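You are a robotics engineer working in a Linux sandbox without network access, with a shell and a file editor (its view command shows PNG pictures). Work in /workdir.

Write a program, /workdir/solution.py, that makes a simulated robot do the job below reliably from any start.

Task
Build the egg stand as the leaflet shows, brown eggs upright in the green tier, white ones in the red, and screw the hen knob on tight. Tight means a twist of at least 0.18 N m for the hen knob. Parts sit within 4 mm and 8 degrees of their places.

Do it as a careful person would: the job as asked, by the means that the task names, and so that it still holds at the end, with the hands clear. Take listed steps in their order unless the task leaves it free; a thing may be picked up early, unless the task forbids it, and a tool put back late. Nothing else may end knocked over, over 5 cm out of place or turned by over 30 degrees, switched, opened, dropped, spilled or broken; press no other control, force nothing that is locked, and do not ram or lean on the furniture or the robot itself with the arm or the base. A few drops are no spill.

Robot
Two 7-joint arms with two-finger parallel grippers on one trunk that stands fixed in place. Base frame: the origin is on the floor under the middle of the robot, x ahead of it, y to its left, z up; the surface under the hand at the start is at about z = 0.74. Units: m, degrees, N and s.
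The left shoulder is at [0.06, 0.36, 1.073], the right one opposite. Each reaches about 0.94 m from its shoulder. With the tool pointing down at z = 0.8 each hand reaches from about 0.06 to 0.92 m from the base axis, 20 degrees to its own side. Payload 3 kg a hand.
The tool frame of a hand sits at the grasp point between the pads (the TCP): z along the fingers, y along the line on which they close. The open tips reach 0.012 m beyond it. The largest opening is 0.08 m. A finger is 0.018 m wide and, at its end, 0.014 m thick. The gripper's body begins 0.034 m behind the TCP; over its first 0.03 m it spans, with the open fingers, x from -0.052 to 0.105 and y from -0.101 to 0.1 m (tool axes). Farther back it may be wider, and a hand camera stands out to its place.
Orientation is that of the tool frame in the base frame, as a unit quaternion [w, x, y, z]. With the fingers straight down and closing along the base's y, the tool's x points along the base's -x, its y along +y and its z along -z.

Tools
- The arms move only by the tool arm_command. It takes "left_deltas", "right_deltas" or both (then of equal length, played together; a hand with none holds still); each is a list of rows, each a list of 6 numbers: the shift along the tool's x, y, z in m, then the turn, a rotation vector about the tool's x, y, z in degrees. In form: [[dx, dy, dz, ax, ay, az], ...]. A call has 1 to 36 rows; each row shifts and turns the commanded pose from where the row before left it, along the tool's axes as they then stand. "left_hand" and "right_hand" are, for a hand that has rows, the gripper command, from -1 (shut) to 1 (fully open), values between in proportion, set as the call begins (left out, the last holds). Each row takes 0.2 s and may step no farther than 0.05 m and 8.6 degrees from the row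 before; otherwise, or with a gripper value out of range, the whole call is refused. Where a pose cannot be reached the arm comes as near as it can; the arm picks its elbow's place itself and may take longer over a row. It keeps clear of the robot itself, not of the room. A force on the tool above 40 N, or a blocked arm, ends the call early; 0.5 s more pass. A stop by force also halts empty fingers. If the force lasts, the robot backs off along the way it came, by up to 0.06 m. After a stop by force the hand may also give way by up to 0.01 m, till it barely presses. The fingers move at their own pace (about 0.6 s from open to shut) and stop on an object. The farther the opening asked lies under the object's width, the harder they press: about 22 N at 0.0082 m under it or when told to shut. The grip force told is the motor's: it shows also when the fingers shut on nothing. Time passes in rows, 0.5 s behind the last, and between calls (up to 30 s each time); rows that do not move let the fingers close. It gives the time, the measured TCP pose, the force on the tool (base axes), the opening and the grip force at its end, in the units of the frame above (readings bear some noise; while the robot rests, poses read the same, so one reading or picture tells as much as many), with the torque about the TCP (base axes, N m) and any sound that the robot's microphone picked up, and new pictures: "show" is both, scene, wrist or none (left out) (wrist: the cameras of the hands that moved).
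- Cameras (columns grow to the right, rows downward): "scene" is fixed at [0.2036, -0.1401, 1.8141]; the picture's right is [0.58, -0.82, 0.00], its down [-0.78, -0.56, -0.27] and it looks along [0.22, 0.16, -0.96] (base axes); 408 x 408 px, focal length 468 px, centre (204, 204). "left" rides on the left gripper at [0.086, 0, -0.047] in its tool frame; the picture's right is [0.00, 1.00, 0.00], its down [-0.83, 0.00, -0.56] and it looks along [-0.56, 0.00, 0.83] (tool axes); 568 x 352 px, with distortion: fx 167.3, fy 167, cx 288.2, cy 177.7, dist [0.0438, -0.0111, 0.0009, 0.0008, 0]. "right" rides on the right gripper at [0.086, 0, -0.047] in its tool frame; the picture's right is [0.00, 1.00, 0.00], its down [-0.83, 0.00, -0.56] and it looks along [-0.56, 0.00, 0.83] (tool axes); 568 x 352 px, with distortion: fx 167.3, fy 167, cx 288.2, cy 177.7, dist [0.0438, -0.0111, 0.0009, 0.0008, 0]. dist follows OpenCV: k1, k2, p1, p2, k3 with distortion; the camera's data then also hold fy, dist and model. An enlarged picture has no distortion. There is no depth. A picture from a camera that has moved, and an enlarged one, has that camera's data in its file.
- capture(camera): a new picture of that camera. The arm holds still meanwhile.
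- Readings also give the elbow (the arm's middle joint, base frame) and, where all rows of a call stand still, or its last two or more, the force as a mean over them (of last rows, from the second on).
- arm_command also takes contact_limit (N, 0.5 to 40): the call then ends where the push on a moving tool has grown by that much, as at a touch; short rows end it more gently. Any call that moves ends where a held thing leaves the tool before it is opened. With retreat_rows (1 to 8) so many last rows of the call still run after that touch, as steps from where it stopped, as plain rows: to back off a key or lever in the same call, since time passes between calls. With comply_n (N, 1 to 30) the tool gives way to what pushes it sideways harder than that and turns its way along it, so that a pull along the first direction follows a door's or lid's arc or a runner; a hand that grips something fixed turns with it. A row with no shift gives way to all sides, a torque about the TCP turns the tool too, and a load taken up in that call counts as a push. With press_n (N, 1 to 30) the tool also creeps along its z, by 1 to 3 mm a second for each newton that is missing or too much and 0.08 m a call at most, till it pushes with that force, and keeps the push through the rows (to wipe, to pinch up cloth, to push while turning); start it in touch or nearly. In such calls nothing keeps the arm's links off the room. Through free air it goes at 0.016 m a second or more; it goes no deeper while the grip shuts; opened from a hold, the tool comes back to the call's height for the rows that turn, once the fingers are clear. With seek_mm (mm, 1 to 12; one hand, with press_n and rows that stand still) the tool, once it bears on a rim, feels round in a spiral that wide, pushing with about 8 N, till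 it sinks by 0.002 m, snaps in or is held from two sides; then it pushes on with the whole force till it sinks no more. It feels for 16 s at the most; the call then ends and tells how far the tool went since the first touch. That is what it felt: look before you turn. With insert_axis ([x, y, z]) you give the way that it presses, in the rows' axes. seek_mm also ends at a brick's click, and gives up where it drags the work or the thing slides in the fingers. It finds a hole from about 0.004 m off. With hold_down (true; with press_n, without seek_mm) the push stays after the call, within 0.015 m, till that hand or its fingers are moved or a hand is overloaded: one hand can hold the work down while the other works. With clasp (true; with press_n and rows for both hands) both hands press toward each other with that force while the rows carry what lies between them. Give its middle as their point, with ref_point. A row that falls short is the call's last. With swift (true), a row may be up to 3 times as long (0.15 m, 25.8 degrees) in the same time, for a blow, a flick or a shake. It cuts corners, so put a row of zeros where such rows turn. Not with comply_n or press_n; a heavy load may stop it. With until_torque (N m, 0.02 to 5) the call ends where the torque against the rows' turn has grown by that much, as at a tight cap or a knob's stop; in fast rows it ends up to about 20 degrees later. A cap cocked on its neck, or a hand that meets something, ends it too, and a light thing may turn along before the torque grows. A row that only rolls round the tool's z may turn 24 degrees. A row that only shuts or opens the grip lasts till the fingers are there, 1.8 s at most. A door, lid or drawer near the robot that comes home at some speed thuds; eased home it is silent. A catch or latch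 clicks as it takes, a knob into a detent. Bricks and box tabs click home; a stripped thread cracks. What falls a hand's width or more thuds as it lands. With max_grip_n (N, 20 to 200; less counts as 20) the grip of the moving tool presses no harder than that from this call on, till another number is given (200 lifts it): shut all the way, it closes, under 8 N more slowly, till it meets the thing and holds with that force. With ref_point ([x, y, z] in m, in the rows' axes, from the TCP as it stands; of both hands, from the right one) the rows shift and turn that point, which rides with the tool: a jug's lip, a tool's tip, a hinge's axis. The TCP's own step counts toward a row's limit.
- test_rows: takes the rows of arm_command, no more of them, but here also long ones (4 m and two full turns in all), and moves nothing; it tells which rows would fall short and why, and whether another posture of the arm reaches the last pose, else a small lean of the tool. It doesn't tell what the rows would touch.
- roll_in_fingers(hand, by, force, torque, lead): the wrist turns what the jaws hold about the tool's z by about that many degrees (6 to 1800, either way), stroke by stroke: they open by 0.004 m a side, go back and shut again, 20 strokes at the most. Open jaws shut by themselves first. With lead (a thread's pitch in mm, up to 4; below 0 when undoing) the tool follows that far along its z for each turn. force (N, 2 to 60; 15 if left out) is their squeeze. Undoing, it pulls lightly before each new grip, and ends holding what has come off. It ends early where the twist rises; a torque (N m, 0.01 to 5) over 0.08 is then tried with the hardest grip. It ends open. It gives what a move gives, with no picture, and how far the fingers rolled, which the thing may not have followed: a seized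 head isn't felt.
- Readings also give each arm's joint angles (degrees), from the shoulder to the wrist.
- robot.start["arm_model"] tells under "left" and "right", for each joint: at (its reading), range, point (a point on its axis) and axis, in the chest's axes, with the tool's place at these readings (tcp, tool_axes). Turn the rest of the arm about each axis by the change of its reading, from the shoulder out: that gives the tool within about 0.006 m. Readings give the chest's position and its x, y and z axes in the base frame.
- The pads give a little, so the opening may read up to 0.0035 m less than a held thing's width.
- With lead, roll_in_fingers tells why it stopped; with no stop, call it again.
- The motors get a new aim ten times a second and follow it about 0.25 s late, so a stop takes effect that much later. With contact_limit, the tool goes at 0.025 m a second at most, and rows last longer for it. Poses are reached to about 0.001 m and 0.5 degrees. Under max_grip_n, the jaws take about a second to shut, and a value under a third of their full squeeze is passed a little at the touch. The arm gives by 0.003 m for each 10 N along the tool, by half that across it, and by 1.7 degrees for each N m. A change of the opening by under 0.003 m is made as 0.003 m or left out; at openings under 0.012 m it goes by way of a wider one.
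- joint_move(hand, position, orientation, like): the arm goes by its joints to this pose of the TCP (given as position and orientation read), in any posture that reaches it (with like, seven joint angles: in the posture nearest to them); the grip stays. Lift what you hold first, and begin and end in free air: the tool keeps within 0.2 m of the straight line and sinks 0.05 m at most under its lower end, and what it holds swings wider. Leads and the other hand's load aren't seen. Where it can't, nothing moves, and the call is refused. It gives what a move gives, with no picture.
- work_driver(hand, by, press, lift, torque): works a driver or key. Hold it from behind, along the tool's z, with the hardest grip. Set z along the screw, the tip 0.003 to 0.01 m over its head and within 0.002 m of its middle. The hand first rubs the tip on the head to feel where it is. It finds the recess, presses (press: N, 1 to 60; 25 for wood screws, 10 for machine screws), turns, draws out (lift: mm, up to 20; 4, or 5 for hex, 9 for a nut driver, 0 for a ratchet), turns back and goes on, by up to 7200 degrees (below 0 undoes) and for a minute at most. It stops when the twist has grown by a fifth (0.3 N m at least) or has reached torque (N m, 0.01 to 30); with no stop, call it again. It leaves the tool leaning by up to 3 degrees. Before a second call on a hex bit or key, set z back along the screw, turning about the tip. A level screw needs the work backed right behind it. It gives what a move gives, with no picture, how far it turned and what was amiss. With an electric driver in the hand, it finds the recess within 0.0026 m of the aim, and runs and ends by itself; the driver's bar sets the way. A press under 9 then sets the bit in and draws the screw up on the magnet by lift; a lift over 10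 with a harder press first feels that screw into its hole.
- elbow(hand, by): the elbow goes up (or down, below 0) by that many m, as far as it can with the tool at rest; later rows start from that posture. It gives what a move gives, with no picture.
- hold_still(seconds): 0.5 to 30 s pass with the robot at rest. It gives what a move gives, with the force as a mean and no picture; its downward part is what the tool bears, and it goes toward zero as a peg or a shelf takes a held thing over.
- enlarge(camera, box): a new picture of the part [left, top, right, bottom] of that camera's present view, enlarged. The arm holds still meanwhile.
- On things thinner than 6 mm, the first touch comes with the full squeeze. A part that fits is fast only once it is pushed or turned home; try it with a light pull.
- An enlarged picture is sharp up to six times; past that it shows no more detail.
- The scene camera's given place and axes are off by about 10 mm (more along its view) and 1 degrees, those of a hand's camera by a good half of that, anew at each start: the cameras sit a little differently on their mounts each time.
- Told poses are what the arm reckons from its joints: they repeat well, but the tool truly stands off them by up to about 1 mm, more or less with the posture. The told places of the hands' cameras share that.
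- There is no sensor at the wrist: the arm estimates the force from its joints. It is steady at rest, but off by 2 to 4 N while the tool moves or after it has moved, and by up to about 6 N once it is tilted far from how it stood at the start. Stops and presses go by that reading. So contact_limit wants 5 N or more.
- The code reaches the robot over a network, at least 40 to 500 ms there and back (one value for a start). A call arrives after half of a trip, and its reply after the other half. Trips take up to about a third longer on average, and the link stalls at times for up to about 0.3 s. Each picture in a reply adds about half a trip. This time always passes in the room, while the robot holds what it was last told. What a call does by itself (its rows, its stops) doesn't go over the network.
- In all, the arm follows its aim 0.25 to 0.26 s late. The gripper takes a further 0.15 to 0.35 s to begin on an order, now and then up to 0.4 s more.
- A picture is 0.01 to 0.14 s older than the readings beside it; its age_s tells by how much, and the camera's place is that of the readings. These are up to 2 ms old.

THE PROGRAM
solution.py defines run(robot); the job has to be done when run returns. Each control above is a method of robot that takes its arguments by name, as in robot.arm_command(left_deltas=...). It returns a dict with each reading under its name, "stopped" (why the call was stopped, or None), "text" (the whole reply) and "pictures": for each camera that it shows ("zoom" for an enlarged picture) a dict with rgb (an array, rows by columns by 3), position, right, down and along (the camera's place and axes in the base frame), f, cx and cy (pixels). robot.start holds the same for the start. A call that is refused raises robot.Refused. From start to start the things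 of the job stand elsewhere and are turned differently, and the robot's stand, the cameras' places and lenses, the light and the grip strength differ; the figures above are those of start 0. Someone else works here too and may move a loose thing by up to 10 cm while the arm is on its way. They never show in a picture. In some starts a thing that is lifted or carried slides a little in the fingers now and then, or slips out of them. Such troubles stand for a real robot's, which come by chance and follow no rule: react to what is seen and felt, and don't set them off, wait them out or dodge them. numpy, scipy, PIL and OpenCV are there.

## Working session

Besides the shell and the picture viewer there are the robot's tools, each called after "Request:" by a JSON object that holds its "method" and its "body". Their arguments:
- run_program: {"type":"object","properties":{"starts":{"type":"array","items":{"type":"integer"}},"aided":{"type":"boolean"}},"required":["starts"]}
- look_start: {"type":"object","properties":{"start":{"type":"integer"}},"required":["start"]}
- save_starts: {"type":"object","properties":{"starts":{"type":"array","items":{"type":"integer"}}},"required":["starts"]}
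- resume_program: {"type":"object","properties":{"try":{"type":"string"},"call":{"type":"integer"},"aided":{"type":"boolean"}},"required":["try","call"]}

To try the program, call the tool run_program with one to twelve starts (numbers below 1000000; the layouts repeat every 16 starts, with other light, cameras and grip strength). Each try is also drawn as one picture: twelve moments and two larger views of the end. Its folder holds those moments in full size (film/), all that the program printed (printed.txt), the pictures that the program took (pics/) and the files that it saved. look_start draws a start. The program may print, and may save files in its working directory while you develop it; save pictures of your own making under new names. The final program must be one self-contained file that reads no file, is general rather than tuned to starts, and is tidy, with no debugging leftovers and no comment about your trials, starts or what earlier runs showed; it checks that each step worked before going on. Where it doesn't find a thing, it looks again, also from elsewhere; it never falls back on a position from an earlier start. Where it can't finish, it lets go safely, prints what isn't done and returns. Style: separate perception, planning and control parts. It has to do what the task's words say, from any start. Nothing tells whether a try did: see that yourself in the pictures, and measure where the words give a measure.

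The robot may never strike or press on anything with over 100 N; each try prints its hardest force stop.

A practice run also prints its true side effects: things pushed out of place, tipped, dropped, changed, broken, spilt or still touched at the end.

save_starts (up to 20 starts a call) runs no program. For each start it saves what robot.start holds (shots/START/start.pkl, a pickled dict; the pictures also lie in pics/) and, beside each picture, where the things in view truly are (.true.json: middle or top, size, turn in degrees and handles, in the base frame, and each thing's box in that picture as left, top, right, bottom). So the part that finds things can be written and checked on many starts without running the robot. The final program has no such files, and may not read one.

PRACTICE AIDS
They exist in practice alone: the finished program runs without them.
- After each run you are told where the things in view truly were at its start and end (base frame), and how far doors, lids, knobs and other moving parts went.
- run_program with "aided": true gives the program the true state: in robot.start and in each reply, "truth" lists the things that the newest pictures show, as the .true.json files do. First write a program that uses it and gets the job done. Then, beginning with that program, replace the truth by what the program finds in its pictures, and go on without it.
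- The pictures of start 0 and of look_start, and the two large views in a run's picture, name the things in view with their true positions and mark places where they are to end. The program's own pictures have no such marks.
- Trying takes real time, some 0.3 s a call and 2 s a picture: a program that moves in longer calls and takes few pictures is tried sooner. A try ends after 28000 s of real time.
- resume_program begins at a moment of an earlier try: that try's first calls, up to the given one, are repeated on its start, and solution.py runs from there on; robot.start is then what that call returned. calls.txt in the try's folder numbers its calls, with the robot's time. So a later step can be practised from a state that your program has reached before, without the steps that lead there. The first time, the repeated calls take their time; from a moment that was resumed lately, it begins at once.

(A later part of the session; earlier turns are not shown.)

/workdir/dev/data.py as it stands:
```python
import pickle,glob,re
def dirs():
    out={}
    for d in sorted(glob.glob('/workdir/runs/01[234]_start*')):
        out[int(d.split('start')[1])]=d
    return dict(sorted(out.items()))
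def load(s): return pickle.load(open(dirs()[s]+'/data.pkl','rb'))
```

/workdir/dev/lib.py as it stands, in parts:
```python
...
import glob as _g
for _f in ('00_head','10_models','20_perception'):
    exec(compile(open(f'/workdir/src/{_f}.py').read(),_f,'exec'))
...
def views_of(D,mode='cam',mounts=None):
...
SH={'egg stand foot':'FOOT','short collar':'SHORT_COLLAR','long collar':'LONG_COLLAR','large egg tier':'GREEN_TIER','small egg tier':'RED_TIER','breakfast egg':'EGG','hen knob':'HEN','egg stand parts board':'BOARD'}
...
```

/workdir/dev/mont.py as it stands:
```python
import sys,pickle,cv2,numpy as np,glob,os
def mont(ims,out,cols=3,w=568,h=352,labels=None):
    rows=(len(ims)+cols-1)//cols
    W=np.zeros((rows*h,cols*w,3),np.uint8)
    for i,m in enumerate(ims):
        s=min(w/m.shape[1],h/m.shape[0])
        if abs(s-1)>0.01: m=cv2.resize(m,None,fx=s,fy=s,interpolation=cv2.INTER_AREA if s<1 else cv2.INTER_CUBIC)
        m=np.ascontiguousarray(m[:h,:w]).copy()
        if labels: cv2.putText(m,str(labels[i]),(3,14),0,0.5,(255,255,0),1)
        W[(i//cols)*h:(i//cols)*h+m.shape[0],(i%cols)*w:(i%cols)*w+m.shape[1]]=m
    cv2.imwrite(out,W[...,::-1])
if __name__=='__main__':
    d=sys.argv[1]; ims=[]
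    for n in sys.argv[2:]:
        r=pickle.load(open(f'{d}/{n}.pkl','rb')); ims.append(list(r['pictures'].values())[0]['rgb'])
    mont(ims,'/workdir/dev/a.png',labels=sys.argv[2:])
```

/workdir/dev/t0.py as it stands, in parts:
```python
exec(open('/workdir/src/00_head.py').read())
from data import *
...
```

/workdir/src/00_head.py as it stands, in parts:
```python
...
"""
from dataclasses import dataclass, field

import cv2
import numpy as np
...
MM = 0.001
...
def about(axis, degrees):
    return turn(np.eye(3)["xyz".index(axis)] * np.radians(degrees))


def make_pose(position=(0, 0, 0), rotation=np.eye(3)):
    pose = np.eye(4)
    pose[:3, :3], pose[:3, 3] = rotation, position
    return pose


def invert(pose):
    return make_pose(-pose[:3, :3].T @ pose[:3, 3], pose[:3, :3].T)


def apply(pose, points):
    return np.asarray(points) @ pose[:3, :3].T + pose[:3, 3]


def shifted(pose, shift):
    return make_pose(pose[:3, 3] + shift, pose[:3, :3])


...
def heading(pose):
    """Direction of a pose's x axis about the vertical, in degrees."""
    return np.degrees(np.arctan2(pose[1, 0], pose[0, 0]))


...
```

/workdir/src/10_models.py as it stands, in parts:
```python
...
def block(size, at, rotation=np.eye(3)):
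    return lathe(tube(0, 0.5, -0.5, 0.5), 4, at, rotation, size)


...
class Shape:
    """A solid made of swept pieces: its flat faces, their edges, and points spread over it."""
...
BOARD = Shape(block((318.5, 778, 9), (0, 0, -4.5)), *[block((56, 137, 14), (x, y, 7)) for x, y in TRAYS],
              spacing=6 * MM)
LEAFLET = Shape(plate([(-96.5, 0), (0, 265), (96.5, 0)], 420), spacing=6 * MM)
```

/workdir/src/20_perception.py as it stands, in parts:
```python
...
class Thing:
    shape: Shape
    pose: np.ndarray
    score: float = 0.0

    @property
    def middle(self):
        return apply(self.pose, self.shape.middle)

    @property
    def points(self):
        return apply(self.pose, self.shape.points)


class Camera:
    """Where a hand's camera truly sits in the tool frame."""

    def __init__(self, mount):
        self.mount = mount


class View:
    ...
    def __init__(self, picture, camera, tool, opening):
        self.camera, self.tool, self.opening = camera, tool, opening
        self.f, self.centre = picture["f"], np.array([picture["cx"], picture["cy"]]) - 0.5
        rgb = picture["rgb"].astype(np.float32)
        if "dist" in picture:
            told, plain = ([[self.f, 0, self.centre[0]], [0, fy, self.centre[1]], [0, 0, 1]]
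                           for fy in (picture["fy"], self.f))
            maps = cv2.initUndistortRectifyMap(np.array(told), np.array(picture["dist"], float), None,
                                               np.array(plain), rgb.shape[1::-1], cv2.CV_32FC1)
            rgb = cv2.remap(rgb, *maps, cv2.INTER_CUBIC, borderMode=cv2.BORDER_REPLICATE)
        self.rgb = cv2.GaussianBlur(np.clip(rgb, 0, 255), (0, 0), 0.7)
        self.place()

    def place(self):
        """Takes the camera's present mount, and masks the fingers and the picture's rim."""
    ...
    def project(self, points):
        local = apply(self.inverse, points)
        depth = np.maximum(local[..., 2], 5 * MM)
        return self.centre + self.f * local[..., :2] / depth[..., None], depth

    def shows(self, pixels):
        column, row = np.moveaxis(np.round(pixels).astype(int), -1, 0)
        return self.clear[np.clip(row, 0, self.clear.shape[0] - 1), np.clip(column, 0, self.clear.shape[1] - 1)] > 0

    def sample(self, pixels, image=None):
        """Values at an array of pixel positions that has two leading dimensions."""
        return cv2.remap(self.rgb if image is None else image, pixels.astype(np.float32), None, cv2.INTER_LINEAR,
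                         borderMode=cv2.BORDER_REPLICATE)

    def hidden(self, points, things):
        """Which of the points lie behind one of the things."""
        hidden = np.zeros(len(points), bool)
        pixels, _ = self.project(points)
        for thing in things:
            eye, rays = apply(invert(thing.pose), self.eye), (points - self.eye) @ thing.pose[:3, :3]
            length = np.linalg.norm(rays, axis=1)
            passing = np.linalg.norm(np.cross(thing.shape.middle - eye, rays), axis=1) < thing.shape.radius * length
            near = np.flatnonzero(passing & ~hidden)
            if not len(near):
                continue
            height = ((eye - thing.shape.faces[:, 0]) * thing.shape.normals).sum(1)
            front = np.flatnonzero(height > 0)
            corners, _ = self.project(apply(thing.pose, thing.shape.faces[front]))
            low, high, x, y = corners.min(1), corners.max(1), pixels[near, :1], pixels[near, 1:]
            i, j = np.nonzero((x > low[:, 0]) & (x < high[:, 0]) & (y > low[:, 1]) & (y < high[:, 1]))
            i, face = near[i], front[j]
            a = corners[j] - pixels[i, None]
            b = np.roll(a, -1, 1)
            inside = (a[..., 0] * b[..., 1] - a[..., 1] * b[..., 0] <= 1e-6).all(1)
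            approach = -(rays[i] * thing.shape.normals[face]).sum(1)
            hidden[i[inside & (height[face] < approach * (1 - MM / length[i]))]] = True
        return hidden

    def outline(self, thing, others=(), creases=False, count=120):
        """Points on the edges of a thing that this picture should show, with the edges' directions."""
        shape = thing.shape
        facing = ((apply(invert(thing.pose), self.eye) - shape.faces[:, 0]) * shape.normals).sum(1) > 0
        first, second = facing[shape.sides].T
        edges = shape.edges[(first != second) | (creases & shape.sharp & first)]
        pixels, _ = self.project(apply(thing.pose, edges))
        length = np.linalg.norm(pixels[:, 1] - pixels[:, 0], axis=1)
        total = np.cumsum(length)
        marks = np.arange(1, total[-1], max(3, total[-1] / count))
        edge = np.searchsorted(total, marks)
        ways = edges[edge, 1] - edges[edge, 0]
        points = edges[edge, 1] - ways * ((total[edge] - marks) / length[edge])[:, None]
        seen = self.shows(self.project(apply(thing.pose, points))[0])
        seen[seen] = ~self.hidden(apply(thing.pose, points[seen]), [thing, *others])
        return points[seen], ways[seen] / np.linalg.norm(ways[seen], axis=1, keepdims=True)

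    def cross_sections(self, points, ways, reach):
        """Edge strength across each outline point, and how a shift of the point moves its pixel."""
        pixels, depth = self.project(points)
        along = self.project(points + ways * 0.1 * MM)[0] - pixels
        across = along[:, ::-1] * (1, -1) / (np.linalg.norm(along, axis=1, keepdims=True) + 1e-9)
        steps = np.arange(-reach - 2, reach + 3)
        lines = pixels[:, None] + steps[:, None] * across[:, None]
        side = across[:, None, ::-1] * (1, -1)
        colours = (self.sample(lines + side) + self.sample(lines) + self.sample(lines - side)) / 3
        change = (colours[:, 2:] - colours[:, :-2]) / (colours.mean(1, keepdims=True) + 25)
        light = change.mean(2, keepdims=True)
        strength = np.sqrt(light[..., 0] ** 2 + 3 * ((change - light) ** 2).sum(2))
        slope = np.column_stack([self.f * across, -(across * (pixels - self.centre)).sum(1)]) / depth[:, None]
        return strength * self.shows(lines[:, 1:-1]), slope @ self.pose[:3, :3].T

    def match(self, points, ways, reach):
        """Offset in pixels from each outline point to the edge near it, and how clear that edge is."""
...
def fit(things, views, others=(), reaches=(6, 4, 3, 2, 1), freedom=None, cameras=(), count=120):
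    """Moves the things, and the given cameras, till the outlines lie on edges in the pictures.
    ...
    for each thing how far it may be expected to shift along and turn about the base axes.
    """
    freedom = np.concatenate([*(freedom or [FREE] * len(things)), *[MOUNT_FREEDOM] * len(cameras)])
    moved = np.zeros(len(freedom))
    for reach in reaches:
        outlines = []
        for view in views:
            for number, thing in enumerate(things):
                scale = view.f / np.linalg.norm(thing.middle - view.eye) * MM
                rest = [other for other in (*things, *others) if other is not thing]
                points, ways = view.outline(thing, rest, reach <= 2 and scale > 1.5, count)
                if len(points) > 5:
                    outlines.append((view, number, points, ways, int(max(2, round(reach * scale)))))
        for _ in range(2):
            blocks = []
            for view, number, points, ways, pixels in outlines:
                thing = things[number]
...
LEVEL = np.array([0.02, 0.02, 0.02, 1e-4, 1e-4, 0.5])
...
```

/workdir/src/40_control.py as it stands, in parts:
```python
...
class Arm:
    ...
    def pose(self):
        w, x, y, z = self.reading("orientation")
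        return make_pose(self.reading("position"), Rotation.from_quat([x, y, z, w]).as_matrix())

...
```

View /workdir/dev/a.png

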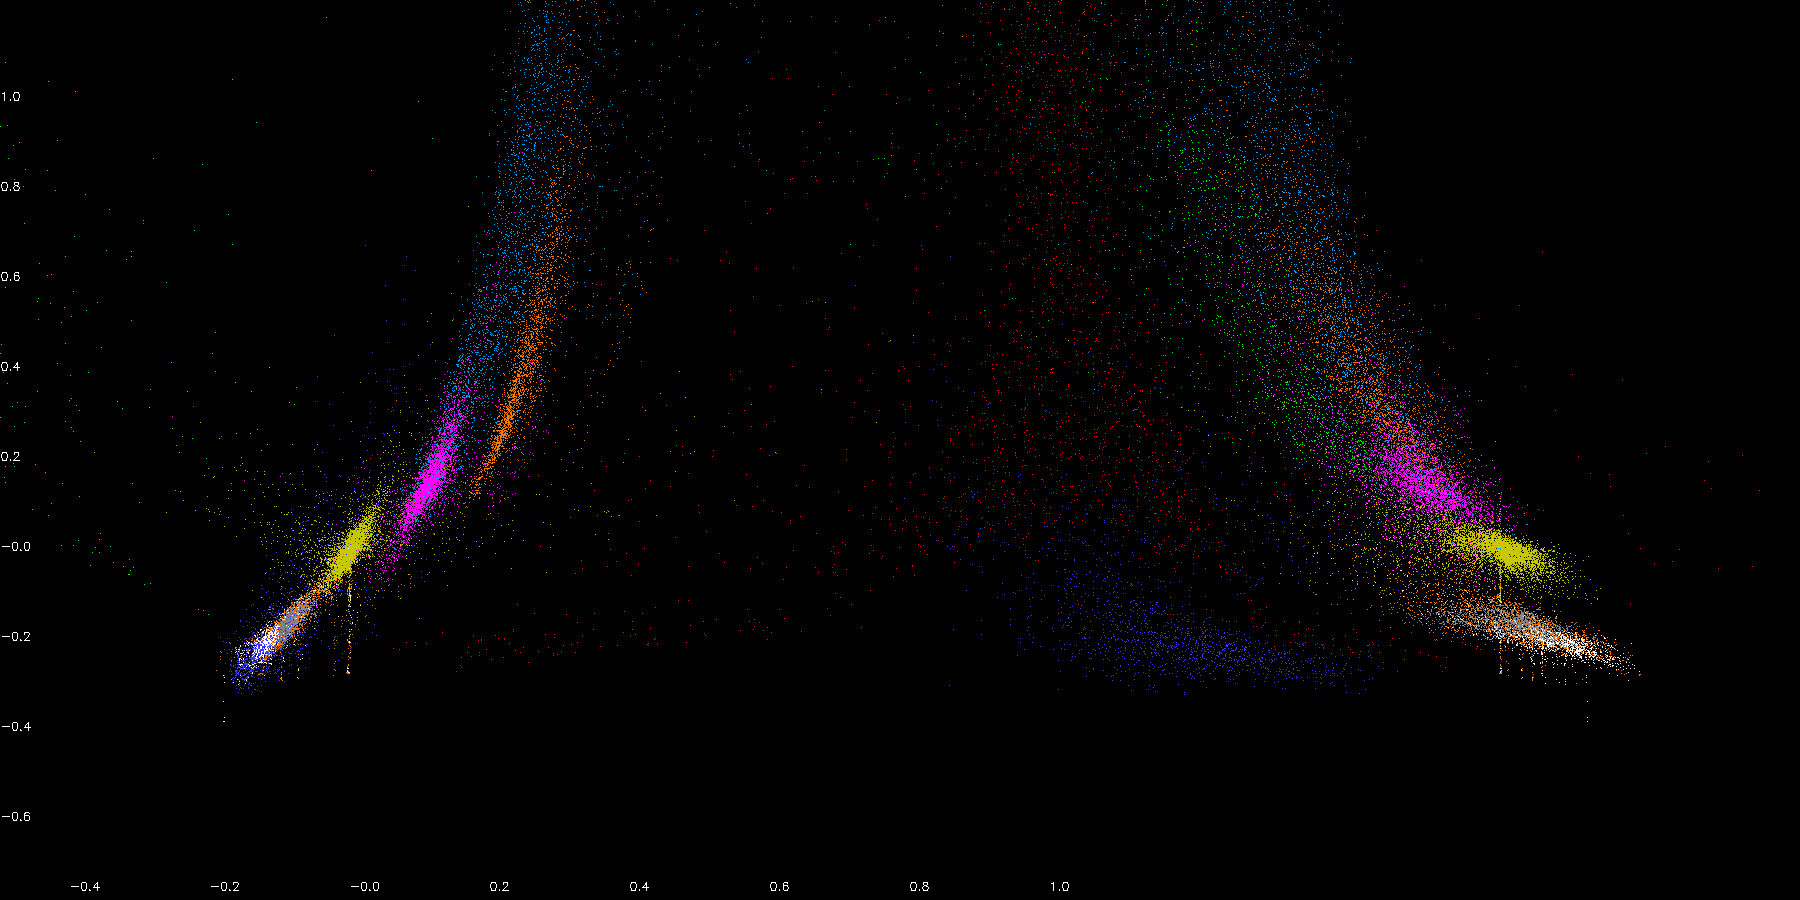

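```bash
cd /workdir; python3 - <<'E'
s=open('src/20_perception.py').read()
s=s.replace('''    pose: np.ndarray
    score: float = 0.0
''','''    pose: np.ndarray
    colour: str = ""
    score: float = 0.0
''')
s=s.replace('''    """Where a hand's camera truly sits in the tool frame."""

    def __init__(self, mount):
        self.mount = mount
''','''    """Where a hand's camera truly sits in the tool frame, and how warm the board looks to it."""

    def __init__(self, mount):
        self.mount, self.doubt, self.board_warmth = mount, 8 * MM, 0.0
''')
s=s.replace('''        self.place()

    def place(self):''','''        self.warmth = np.log((self.rgb[..., 0] + 4) / (self.rgb[..., 1] + 4))
        self.place()

    def place(self):''')
s=s.replace('''    def hidden(self, points, things):''','''    def colour(self, name):
        """How surely each pixel has the named colour, judged against the board."""
        def above(value, limit, softness):
            return np.clip(0.5 + (value - limit) / softness, 0, 1)

        warmth = self.warmth - self.camera.board_warmth
        green = self.rgb[..., 1]
        dark = above(-green, -0.5 * np.percentile(green[::4, ::4], 70), 20) * above(-warmth, -0.1, 0.1)
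        return {"pale": lambda: above(-warmth, 0, 0.25),
                "dark": lambda: dark * above(warmth, -0.3, 0.1),
                "white": lambda: above(-warmth, 0.05, 0.05) * above(warmth, -0.25, 0.1) * (1 - dark),
                "brown": lambda: above(warmth, 0.17, 0.06) * above(-warmth, -0.5, 0.1),
                "green": lambda: above(-warmth, 0.25, 0.2),
                "red": lambda: above(warmth, 0.45, 0.2)}[name]().astype(np.float32)

    @cached_property
    def grain(self):
        """Strength and direction (as a doubled angle) of the edges near each pixel."""
        rgb = cv2.GaussianBlur(self.rgb, (0, 0), self.f / 600)
        level = cv2.blur(rgb, (9, 9)) + 25
        dx, dy = (cv2.Sobel(rgb, cv2.CV_32F, *axis, scale=0.25) / level for axis in ((1, 0), (0, 1)))
        dx, dy = (2.3 * change - 1.3 * change.mean(2, keepdims=True) for change in (dx, dy))
        xx, yy, xy = (dx * dx).mean(2), (dy * dy).mean(2), (dx * dy).mean(2)
        grain = np.dstack([xx - yy, 2 * xy]) / (xx + yy + 0.1 ** 2)[..., None]
        return cv2.GaussianBlur(grain, (0, 0), self.f / 250)

    def hidden(self, points, things):''')
s=s.replace('''        seen[seen] = ~self.hidden(apply(thing.pose, points[seen]), [thing, *others])
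''','''        seen[seen] = ~self.hidden(apply(thing.pose, points[seen]), others if shape is EGG else [thing, *others])
''')
s=s.replace('''    def cross_sections(self, points, ways, reach):
        """Edge strength across each outline point, and how a shift of the point moves its pixel."""
        pixels, depth = self.project(points)
        along = self.project(points + ways * 0.1 * MM)[0] - pixels
        across = along[:, ::-1] * (1, -1) / (np.linalg.norm(along, axis=1, keepdims=True) + 1e-9)
''','''    def across(self, points, ways):
        """The direction in the picture that crosses the outline at each point."""
        along = self.project(points + ways * 0.1 * MM)[0] - self.project(points)[0]
        return along[:, ::-1] * (1, -1) / (np.linalg.norm(along, axis=1, keepdims=True) + 1e-9)

    def cross_sections(self, points, ways, reach):
        """Edge strength across each outline point, and how a shift of the point moves its pixel."""
        (pixels, depth), across = self.project(points), self.across(points, ways)
''')
s=s.replace('''    def shows(self, pixels):''','''    def scale(self, point):
        """Pixels to the millimetre at a point."""
        return self.f * MM / np.linalg.norm(point - self.eye)

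    def sees(self, point):
        return bool(self.shows(self.project(point)[0]))

    def shows(self, pixels):''')
s=s.replace("scale = view.f / np.linalg.norm(thing.middle - view.eye) * MM","scale = view.scale(thing.middle)")
open('src/20_perception.py','w').write(s)
s=open('src/00_head.py').read()
s=s.replace("from dataclasses import dataclass, field\n","from dataclasses import dataclass, field\nfrom functools import cached_property\n")
open('src/00_head.py','w').write(s)
E
cat > src/25_finding.py <<'E'


def agreement(thing, views, others=()):
    """Share of the thing's outline that lies on edges in the pictures, from 0 to about 1."""
    total = count = 0.0
    for view in views:
        scale = view.scale(thing.middle)
        points, ways = view.outline(thing, others)
        if len(points) > 5:
            offset, clarity, _ = view.match(apply(thing.pose, points), ways @ thing.pose[:3, :3].T, int(2 + scale))
            total += np.sum(np.minimum(clarity / 0.5, 1) * np.exp(-(offset / (0.7 + 0.6 * scale)) ** 2))
            count += len(points)
    return total / (count + 10)


def share_of_colour(colour, points, views, others=()):
    """Share of the pictures in which the points show a colour."""
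    total = count = 0.0
    for view in views:
        pixels, _ = view.project(points)
        seen = view.shows(pixels)
        if others:
            seen &= ~view.hidden(points.reshape(-1, 3), others).reshape(seen.shape)
        total, count = total + seen * view.sample(pixels, view.colour(colour)), count + seen
    return total / (count + 0.3)


class Floorplan:
    """A grid over the part of the table that the arms can work on."""
    STEP = 4 * MM

    def __init__(self, low=(0.16, -0.56), high=(1.14, 0.86)):
        self.x, self.y = np.meshgrid(*(np.arange(a, b, self.STEP) for a, b in zip(low, high)), indexing="ij")

    def at(self, z):
        return np.dstack([self.x, self.y, np.full(self.x.shape, z)])

    def locate(self, shape, evidence, z, yaws, allowed=True):
        """The level pose in which the shape's footprint stands out most from the evidence round it."""
        best, size = (-np.inf, None), 2 * int(shape.radius / self.STEP) + 15
        for yaw in yaws:
            footprint = np.zeros((size, size), np.uint8)
            cells = np.round((shape.points @ about("z", yaw).T)[:, :2] / self.STEP).astype(int) + size // 2
            footprint[cells[:, 0], cells[:, 1]] = 1
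            footprint = cv2.morphologyEx(footprint, cv2.MORPH_CLOSE, np.ones((3, 3)))
            border = cv2.dilate(footprint, np.ones((11, 11))) - footprint
            contrast = allowed * cv2.filter2D(evidence, -1, footprint / footprint.sum() - border / border.sum(),
                                              borderType=cv2.BORDER_CONSTANT)
            cell = np.unravel_index(np.argmax(contrast), contrast.shape)
            if contrast[cell] > best[0]:
                best = contrast[cell], make_pose((self.x[cell], self.y[cell], z), about("z", yaw))
        return Thing(shape, best[1], score=best[0])

    def peaks(self, evidence, z, least):
        evidence = cv2.GaussianBlur(evidence, (0, 0), 7 * MM / self.STEP)
        cells = (evidence >= ndimage.maximum_filter(evidence, 7)) & (evidence > least)
        return list(zip(evidence[cells], self.at(z)[cells]))


def search(shape, rotations, middles, views, others=()):
    """For each rotation, the place among `middles` at which the outline finds the most edges."""
    found, middle = [], middles.mean(0)
    shifts = [view.project(middles)[0] - view.project(middle)[0] for view in views]
    for rotation in rotations:
        thing = Thing(shape, make_pose(middle - rotation @ shape.middle, rotation))
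        total, count = np.zeros(len(middles)), 10
        for view, shift in zip(views, shifts):
            points, ways = view.outline(thing, others, count=50)
            if len(points) > 5:
                points = apply(thing.pose, points)
                x, y = view.across(points, ways @ rotation.T).T
                grain = view.sample(view.project(points)[0] + shift[:, None], view.grain)
                total += grain.reshape(len(middles), -1) @ np.column_stack([x * x - y * y, 2 * x * y]).ravel()
                count += len(points)
        lowest = middles[:, 2] + (apply(thing.pose, shape.corners)[:, 2].min() - middle[2])
        total[(lowest < TABLE - 4 * MM) | (lowest > TABLE + 26 * MM)] = -count
        best = np.argmax(total)
        found.append(Thing(shape, shifted(thing.pose, middles[best] - middle), score=total[best] / count))
    return sorted(found, key=lambda thing: -thing.score)


def leaning(tilts, yaws, rolls=(0,)):
    return [about("z", yaw) @ about("y", lean) @ about("z", roll) for lean in tilts for yaw in yaws for roll in rolls]


TABLE = 0.74
COLLAR_RESTS = [np.eye(3), *leaning([35, 60], range(0, 360, 45)), *leaning([90], range(0, 180, 20))]
EGG_RESTS = [np.eye(3), *leaning([45], range(0, 360, 60)), *leaning([90], range(0, 360, 40))]
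HEN_RESTS = [*leaning([0], range(0, 360, 30)), *leaning([90], range(0, 360, 20), (90, 270)),
             *leaning([90], range(0, 360, 30), (0, 45, 135, 180, 225, 315))]
KINDS = {"white": {EGG: EGG_RESTS, HEN: HEN_RESTS},
         "brown": {EGG: EGG_RESTS, SHORT_COLLAR: COLLAR_RESTS, LONG_COLLAR: COLLAR_RESTS}}


def identify(spot, colour, views, others):
    """The part of this colour, in the pose, that best explains the pictures at a spot."""
    views = sorted((view for view in views if view.sees(spot)), key=lambda view: -view.scale(spot))[:6]
    others = [thing for thing in others if np.linalg.norm(thing.middle - spot) < 0.12 + thing.shape.radius]
    side, rise = np.arange(-15, 16, 3) * MM, np.arange(9, 50, 4) * MM
    middles = np.stack(np.meshgrid(spot[0] + side, spot[1] + side, TABLE + rise), -1).reshape(-1, 3)
    found = []
    for shape, rotations in KINDS[colour].items():
        for thing in search(shape, rotations, middles, views)[:3]:
            fit([thing], views, others, (4, 3, 2), count=60)
            thing.colour, thing.score = colour, agreement(thing, views, others)
            found.append(thing)
    return sorted(found, key=lambda thing: -thing.score)


def calibrate(views):
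    """Finds the board and the foot, and from them where the cameras truly sit."""
    plan, cameras = Floorplan(), list(dict.fromkeys(view.camera for view in views))

    def gauge(points):
        for camera in cameras:
            camera.board_warmth = np.median(np.concatenate([
                view.sample(view.project(points)[0], view.warmth)[view.shows(view.project(points)[0])]
                for view in views if view.camera is camera]))

    gauge(Floorplan((0.35, -0.3), (0.75, 0.6)).at(TABLE))
    top = TABLE + 9 * MM
    board = plan.locate(BOARD, share_of_colour("pale", plan.at(top), views), top, range(-24, 25, 3))
    gauge(apply(board.pose, Floorplan((-0.14, -0.15), (0.14, 0.37)).at(0)))
    near = (np.abs(apply(invert(board.pose), plan.at(top)))[..., :2] < (0.24, 0.47)).all(2)
    foot = plan.locate(FOOT, share_of_colour("dark", plan.at(top), views), top, [0], near)
    fit([board, foot], views, (), (25, 18, 12, 8, 5), [LEVEL] * 2, cameras, 200)
    for camera in cameras:
        camera.doubt = 1.5 * MM
    for view in views:
        view.place()
    tiers = [plan.locate(shape, share_of_colour(colour, plan.at(top + 4 * MM), views), top, range(0, 90, 6))
             for shape, colour in ((GREEN_TIER, "green"), (RED_TIER, "red"))]
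    fit([board, foot, *tiers], views, (), (6, 4, 3, 2), [LEVEL] * 4, cameras, 200)
    behind = apply(invert(board.pose), plan.at(top))[..., 0] > 0.24
    leaflet = plan.locate(LEAFLET, share_of_colour("white", plan.at(TABLE), views), TABLE, range(-24, 25, 4), behind)
    fit([leaflet], views, [foot], (30, 20, 12, 8, 5), [SLIDING], count=200)
    return board, foot, tiers, leaflet


SLIDING = np.array([0.02, 0.02, 1e-3, 1e-4, 1e-4, 0.5])
E
sed -i "s/for _f in ('00_head','10_models','20_perception'):/for _f in [x.split('\/')[-1][:-3] for x in sorted(_g.glob('\/workdir\/src\/[0-3]*.py'))]:/" dev/lib.py
cd dev; cat > t9.py <<'E'
from lib import *
cal=pickle.load(open('cal_tool.pkl','rb'))
for s in dirs():
    D=load(s); cams,V=views_of(D,'tool'); W=V[:10]; t0=time.time()
    board,foot,tiers,leaf=calibrate(W); P=cal[s]['poses']
    def err(t,n,sym): return f"{(t.pose[:3,3]-P[n][:3,3])*1000} {(heading(t.pose)-heading(P[n])+sym/2)%sym-sym/2:.1f} s{t.score:.2f} a{agreement(t,W):.2f}"
    np.set_printoptions(precision=1)
    print(s,'%.1fs'%(time.time()-t0),err(board,'egg stand parts board',360),err(foot,'egg stand foot',90),err(tiers[0],'large egg tier',90),err(tiers[1],'small egg tier',90),'L',apply(invert(board.pose),leaf.pose[:3,3])[:2]*1000,round(heading(leaf.pose)-heading(board.pose),1),round(agreement(leaf,W),2))
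E
OMP_NUM_THREADS=1 python3 t9.py
```

```text
0 1.1s [ 0.  -0.2  0. ] 0.1 s0.34 a0.72 [ 0.2 -0.7 -0.2] 0.4 s0.65 a0.84 [-0.5  0.1 -0.4] 0.1 s0.56 a0.83 [-0.7 -0.5 -0. ] 0.2 s0.65 a0.83 L [336.9 128.9] -2.2 0.45
17 1.1s [ 0.4 -0.7  1.2] -0.0 s0.38 a0.69 [ 0.4 -0.1  1.4] -0.7 s0.66 a0.89 [ 0.2 -0.3  1.7] -0.0 s0.57 a0.82 [ 0.2 -0.4  1.7] -0.1 s0.60 a0.85 L [319.4  26.4] 1.5 0.44
18 1.1s [-0.2  0.4  0.3] -0.1 s0.41 a0.72 [-0.4  0.1  0.4] 0.1 s0.73 a0.86 [0.2 0.2 0.1] -0.1 s0.54 a0.84 [-0.   0.5  0.3] -0.1 s0.63 a0.85 L [522.4 -61.6] -1.5 0.19
19 1.0s [376.9 145.9  -5.2] -2.0 s0.43 a0.26 [272.9 137.4  -4.5] -2.1 s0.08 a0.30 [0.3 0.6 1.1] 0.2 s0.38 a0.84 [0.  0.1 1.1] 0.1 s0.44 a0.85 L [-799.8 -998.5] -23.8 0.35
20 1.1s [ 0.1 -0.   0.3] -0.0 s0.37 a0.72 [ 0.2  0.4 -0. ] 35.5 s0.58 a0.73 [ 0.4  0.2 -0.1] -0.0 s0.43 a0.81 [0.3 0.3 0.4] -0.1 s0.62 a0.84 L [ 563.2 -103.9] -4.0 0.18
21 1.1s [ 0.1 -0.2  2.1] -0.0 s0.39 a0.68 [ 0.1 -0.3  1.3] 1.6 s0.58 a0.82 [0.2 0.4 1.3] -0.0 s0.46 a0.82 [0.1 0.3 1.4] -0.0 s0.51 a0.80 L [331.8 -38.2] 4.2 0.47
22 1.0s [372.9  -3.8  -2.5] 0.7 s0.40 a0.27 [39.4 -6.3  0.3] 37.6 s0.31 a0.26 [-3.9 -6.8 -3.8] 0.2 s0.26 a0.56 [  3.1 -10.    2.6] 0.3 s0.35 a0.58 L [-812.7 -823. ] -23.3 0.2
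23 0.9s [404.7 180.3  -4.2] 0.8 s0.39 a0.24 [347.8 646.1   4.4] 18.2 s0.09 a0.21 [ 0.8 -0.1  0.6] 0.0 s0.32 a0.68 [ 0.6 -0.1  0.6] -0.0 s0.33 a0.70 L [-833.6 -935. ] -25.0 0.24
24 1.1s [-0.2 -0.4  0.7] 0.1 s0.40 a0.70 [0.  0.2 0.2] 1.7 s0.68 a0.86 [-0.8  0.5  0.4] 0.2 s0.48 a0.84 [-1.1 -0.   0.5] 0.2 s0.61 a0.84 L [519.9 -51.9] -2.8 0.17
25 1.1s [-0.1 -0.3 -0.4] -0.0 s0.36 a0.76 [-0.1 -0.1 -0.4] 0.1 s0.70 a0.88 [ 0.1  0.  -0.6] 0.0 s0.53 a0.86 [ 0.2  0.1 -0.3] -0.1 s0.62 a0.84 L [332.6 104. ] -1.6 0.49
26 1.1s [ 0.4 -0.1  1.1] -0.0 s0.43 a0.67 [ 0.2 -0.5  1.2] 2.5 s0.72 a0.87 [ 0.3 -0.1  1.3] -0.0 s0.57 a0.87 [ 0.  -0.2  1.6] 0.0 s0.61 a0.85 L [467.   55.8] -4.0 0.33
27 1.0s [355.2 202.1  -1.3] 0.5 s0.51 a0.27 [0.4 0.8 0.5] 0.6 s0.60 a0.83 [-0.6  1.1  0.8] 0.2 s0.48 a0.83 [-0.9  0.6  1. ] 0.2 s0.43 a0.83 L [ -834.8 -1060.3] -26.6 0.36
28 1.0s [463.1 121.5   2.7] -0.5 s0.40 a0.25 [210.   18.7   6.3] 7.5 s0.06 a0.28 [-0.6  0.2  2. ] 0.1 s0.38 a0.83 [-0.6 -0.4  2.5] 0.2 s0.46 a0.84 L [-819.8 -992.3] -26.1 0.31
29 1.0s [358.3 169.   -2.9] 0.6 s0.46 a0.23 [212.9  93.4  -0.5] -3.3 s0.06 a0.24 [0.1 0.7 0.7] -0.1 s0.32 a0.69 [-0.4  1.1  1.1] -0.2 s0.43 a0.73 L [-823.8 -979.5] -23.8 0.14
30 1.2s [ 0.5 -0.2  0.6] -0.0 s0.38 a0.72 [ 0.4 -0.6  0.4] 1.0 s0.72 a0.88 [0.5 0.3 0.2] 0.0 s0.61 a0.83 [0.3 0.1 0.3] -0.1 s0.59 a0.85 L [337.5  19.7] 6.3 0.34
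31 1.0s [475.4 126.2   0.1] -0.2 s0.41 a0.25 [226.2  20.3   2.4] -2.8 s0.06 a0.26 [-0.4  0.4  1.4] 0.1 s0.41 a0.84 [-0.5  0.   1.3] 0.2 s0.50 a0.87 L [-836.5 -989.7] -26.8 0.31
```

```bash
cd /workdir; python3 - <<'E'
s=open('src/25_finding.py').read()
s=s.replace('''    def gauge(points):
        for camera in cameras:
            camera.board_warmth = np.median(np.concatenate([
                view.sample(view.project(points)[0], view.warmth)[view.shows(view.project(points)[0])]
                for view in views if view.camera is camera]))

    gauge(Floorplan((0.35, -0.3), (0.75, 0.6)).at(TABLE))
    top = TABLE + 9 * MM
    board = plan.locate(BOARD, share_of_colour("pale", plan.at(top), views), top, range(-24, 25, 3))
    gauge(apply(board.pose, Floorplan((-0.14, -0.15), (0.14, 0.37)).at(0)))
''','''    def warmth(camera, points):
        return np.concatenate([view.sample(view.project(points)[0], view.warmth)[view.shows(view.project(points)[0])]
                               for view in views if view.camera is camera])

    for camera in cameras:
        camera.board_warmth = np.percentile(warmth(camera, plan.at(TABLE)), 80) - 0.12
    top = TABLE + 9 * MM
    board = plan.locate(BOARD, share_of_colour("cream", plan.at(top), views), top, range(-24, 25, 3))
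    for camera in cameras:
        camera.board_warmth = np.median(warmth(camera, apply(board.pose, Floorplan((-0.14, -0.15), (0.14, 0.37)).at(0))))
''')
s=s.replace('''    behind = apply(invert(board.pose), plan.at(top))[..., 0] > 0.24
    leaflet = plan.locate(LEAFLET, share_of_colour("white", plan.at(TABLE), views), TABLE, range(-24, 25, 4), behind)
    fit([leaflet], views, [foot], (30, 20, 12, 8, 5), [SLIDING], count=200)
''','''    behind = (np.abs(apply(invert(board.pose), plan.at(top)) - (0.35, 0, 0))[..., :2] < (0.11, 0.3)).all(2)
    hem = plan.locate(LEAFLET_HEM, share_of_colour("white", plan.at(TABLE), views), TABLE, range(-24, 25, 3), behind)
    leaflet = Thing(LEAFLET, hem.pose)
    fit([leaflet], views, [foot], (20, 12, 8, 5), [SLIDING], count=200)
''')
open('src/25_finding.py','w').write(s)
s=open('src/20_perception.py').read()
s=s.replace('''"pale": lambda: above(-warmth, 0, 0.25)''','''"cream": lambda: above(-np.abs(warmth), -0.06, 0.06)''')
open('src/20_perception.py','w').write(s)
s=open('src/10_models.py').read()
s+='LEAFLET_HEM = Shape(block((30, 420, 1), (-81.5, 0, 0)))\n'
open('src/10_models.py','w').write(s)
E
cd dev; OMP_NUM_THREADS=1 python3 t9.py | cut -c1-260
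```

```text
0 1.2s [ 0.  -0.2  0. ] 0.1 s0.39 a0.72 [ 0.2 -0.7 -0.2] 0.4 s0.65 a0.84 [-0.5  0.1 -0.4] 0.1 s0.56 a0.83 [-0.7 -0.5 -0. ] 0.2 s0.65 a0.83 L [333.   37.1] -2.2 0.58
17 1.1s [ 0.4 -0.7  1.2] -0.0 s0.50 a0.69 [ 0.4 -0.1  1.4] -0.9 s0.66 a0.89 [ 0.2 -0.3  1.7] -0.0 s0.57 a0.82 [ 0.2 -0.4  1.7] -0.1 s0.60 a0.85 L [319.3  26.6] 1.5 0.44
18 1.2s [-0.2  0.4  0.3] -0.1 s0.51 a0.72 [-0.4  0.1  0.4] 0.1 s0.73 a0.86 [0.2 0.2 0.1] -0.1 s0.54 a0.84 [-0.   0.5  0.3] -0.1 s0.63 a0.85 L [313.    6.1] -2.1 0.58
19 1.1s [0.5 0.3 0.4] 0.0 s0.42 a0.69 [0.7 0.2 0.3] 0.9 s0.68 a0.84 [0.4 0.3 0.1] 0.1 s0.56 a0.84 [ 0.1 -0.2  0.5] 0.1 s0.60 a0.85 L [338.5  -7. ] -7.6 0.54
20 1.2s [ 0.1 48.2  0.6] -0.0 s0.23 a0.52 [0.1 0.3 0.1] 37.9 s0.58 a0.73 [ 0.3  0.1 -0.3] -0.0 s0.44 a0.80 [0.2 0.4 0.5] -0.1 s0.62 a0.84 L [327.7 -25.8] 0.6 0.54
21 1.2s [ 0.1 -0.2  2.1] -0.0 s0.58 a0.68 [ 0.1 -0.3  1.4] 1.6 s0.58 a0.82 [0.2 0.4 1.3] -0.0 s0.46 a0.82 [0.1 0.3 1.4] -0.0 s0.51 a0.80 L [331.9 -38.2] 4.2 0.47
22 1.1s [0.4 0.2 1.4] -0.1 s0.53 a0.68 [ 0.2 -0.   1.5] -1.7 s0.59 a0.84 [0.7 0.2 1. ] 0.1 s0.63 a0.81 [0.7 0.1 1.3] 0.2 s0.64 a0.77 L [318.  -13.9] 1.0 0.54
23 1.1s [ 0.6 -0.2  0.8] -0.1 s0.48 a0.69 [ 0.4 -0.3  0.6] 4.7 s0.70 a0.87 [ 0.5 -0.3  0.3] -0.0 s0.52 a0.86 [ 0.5 -0.4  0.6] 0.0 s0.53 a0.83 L [309.4  46.7] -0.4 0.55
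24 1.1s [-0.2 -0.4  0.7] 0.1 s0.56 a0.70 [0.  0.2 0.2] 1.7 s0.68 a0.86 [-0.8  0.5  0.4] 0.2 s0.48 a0.84 [-1.1 -0.   0.5] 0.2 s0.61 a0.84 L [330.1 -21. ] 6.4 0.59
25 1.2s [-0.1 -0.3 -0.4] -0.0 s0.42 a0.76 [-0.1 -0.1 -0.4] 0.1 s0.70 a0.88 [ 0.1  0.  -0.6] 0.0 s0.53 a0.86 [ 0.2  0.1 -0.3] -0.1 s0.62 a0.84 L [329.9  11. ] -1.6 0.63
26 1.2s [ 0.4 -0.1  1.1] -0.0 s0.54 a0.67 [ 0.2 -0.5  1.2] 2.5 s0.72 a0.87 [ 0.3 -0.1  1.3] -0.0 s0.57 a0.87 [ 0.  -0.2  1.6] 0.0 s0.61 a0.85 L [330.8  73.1] -1.0 0.56
27 1.2s [-0.4 -0.1  0.7] 0.1 s0.46 a0.62 [0.4 0.7 0.2] -0.6 s0.63 a0.84 [-0.6  0.9  0.4] 0.2 s0.49 a0.82 [-0.8  0.5  0.6] 0.2 s0.54 a0.83 L [310.7  53. ] 0.4 0.53
28 1.1s [ 0.2 -0.5  1.2] 0.1 s0.55 a0.72 [ 0.4 -0.1  0.7] 2.6 s0.70 a0.86 [-0.7  0.4  1.2] 0.1 s0.50 a0.82 [-1.  -0.2  1.7] 0.2 s0.56 a0.82 L [337.4 -24.4] 8.9 0.49
29 1.1s [-0.5 -0.5 -0.2] 0.1 s0.43 a0.63 [-0.4  0.2 -0.3] 0.3 s0.62 a0.82 [-0.9  0.1 -0.3] 0.2 s0.45 a0.78 [-0.9 -0.1 -0.2] 0.0 s0.57 a0.82 L [322.1  37.3] 2.9 0.67
30 1.2s [ 0.5 -0.2  0.6] -0.0 s0.56 a0.72 [ 0.4 -0.6  0.4] 1.0 s0.72 a0.88 [0.5 0.3 0.2] 0.0 s0.61 a0.83 [0.3 0.1 0.3] -0.1 s0.59 a0.85 L [332.3  60.3] 6.5 0.5
31 1.1s [ 0.  -0.1  0.1] 0.0 s0.48 a0.75 [0.  0.  0.1] 0.2 s0.70 a0.87 [-0.3  0.3  0.1] 0.1 s0.57 a0.85 [-0.6 -0.   0.2] 0.1 s0.68 a0.86 L [326.4 -29.1] 1.3 0.55
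```

```bash
cd /workdir; python3 - <<'E'
s=open('src/25_finding.py').read()
s=s.replace('''        return np.concatenate([view.sample(view.project(points)[0], view.warmth)[view.shows(view.project(points)[0])]
                               for view in views if view.camera is camera])
''','''        return np.concatenate([view.sample(pixels, view.warmth)[view.shows_colour(pixels)] for view in views
                               if view.camera is camera for pixels in view.project(points)[:1]])
''')
s=s.replace('''        seen = view.shows(pixels)
        if others:''','''        seen = view.shows_colour(pixels)
        if others:''')
s=s.replace('''    board = plan.locate(BOARD, share_of_colour("cream", plan.at(top), views), top, range(-24, 25, 3))
''','''    cream, white = (share_of_colour(colour, plan.at(top), views) for colour in ("cream", "white"))
    board = plan.locate(BOARD, cream, top, range(-24, 25, 3))
    near = np.linalg.norm(plan.at(top) - board.pose[:3, 3], axis=2) < 0.08
    board = plan.locate(BOARD, cream + white, top, heading(board.pose) + np.arange(-3, 4), near)
''')
s+='''

def overlaps(thing, other):
    """Whether two small parts claim the same room."""
    return np.linalg.norm(thing.middle - other.middle) < 0.85 * (CORE[thing.shape] + CORE[other.shape])


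CORE = {EGG: 21 * MM, HEN: 14 * MM, SHORT_COLLAR: 11 * MM, LONG_COLLAR: 14 * MM}


def find_parts(views, known, plan, least=0.45):
    """The eggs, collars and hen within a floorplan that are not among the known things."""
    spots = []
    for colour in KINDS:
        for z in (TABLE + 17 * MM, TABLE + 35 * MM):
            evidence = share_of_colour(colour, plan.at(z), views).astype(np.float32)
            spots += [(value + 10 * (z - TABLE), spot, colour) for value, spot in plan.peaks(evidence, z, 0.5)]
    return sorted(spots, key=lambda spot: -spot[0])
'''
open('src/25_finding.py','w').write(s)
s=open('src/20_perception.py').read()
s=s.replace('''    def sample(self, pixels, image=None):''','''    def shows_colour(self, pixels):
        return self.shows(pixels) & (self.sample(pixels)[..., 0] < 251)

    def sample(self, pixels, image=None):''')
open('src/20_perception.py','w').write(s)
E
cd dev; cat > t10.py <<'E'
from lib import *
ims=[]
for s in (20,19,23,29):
    D=load(s); cams,V=views_of(D,'tool'); W=V[:10]
    board,foot,tiers,leaf=calibrate(W); print(board.pose[:3,3])
    c=board.pose[:3,3]; plan=Floorplan(c[:2]-(.22,.48),c[:2]+(.28,.44))
    for z in (0.757,0.775):
        im=np.dstack([share_of_colour('brown',plan.at(z),W),share_of_colour('white',plan.at(z),W)*0.7,share_of_colour('white',plan.at(z),W)])
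        im=cv2.resize((im*255).clip(0,255).astype('u1'),None,fx=3,fy=3)
        for t in D['truth']:
            if t['name'] in SH: cv2.drawMarker(im,(int((t['centre'][1]-plan.y[0,0])/.004*3+1),int((t['centre'][0]-plan.x[0,0])/.004*3+1)),(255,255,0),0,6)
        ims.append(im)
mont(ims,'a.png',cols=2,w=690,h=375)
E
OMP_NUM_THREADS=1 python3 t10.py
```

```text
[0.47 0.16 0.75]
[0.62 0.27 0.75]
[0.57 0.21 0.75]
[0.62 0.26 0.75]
```

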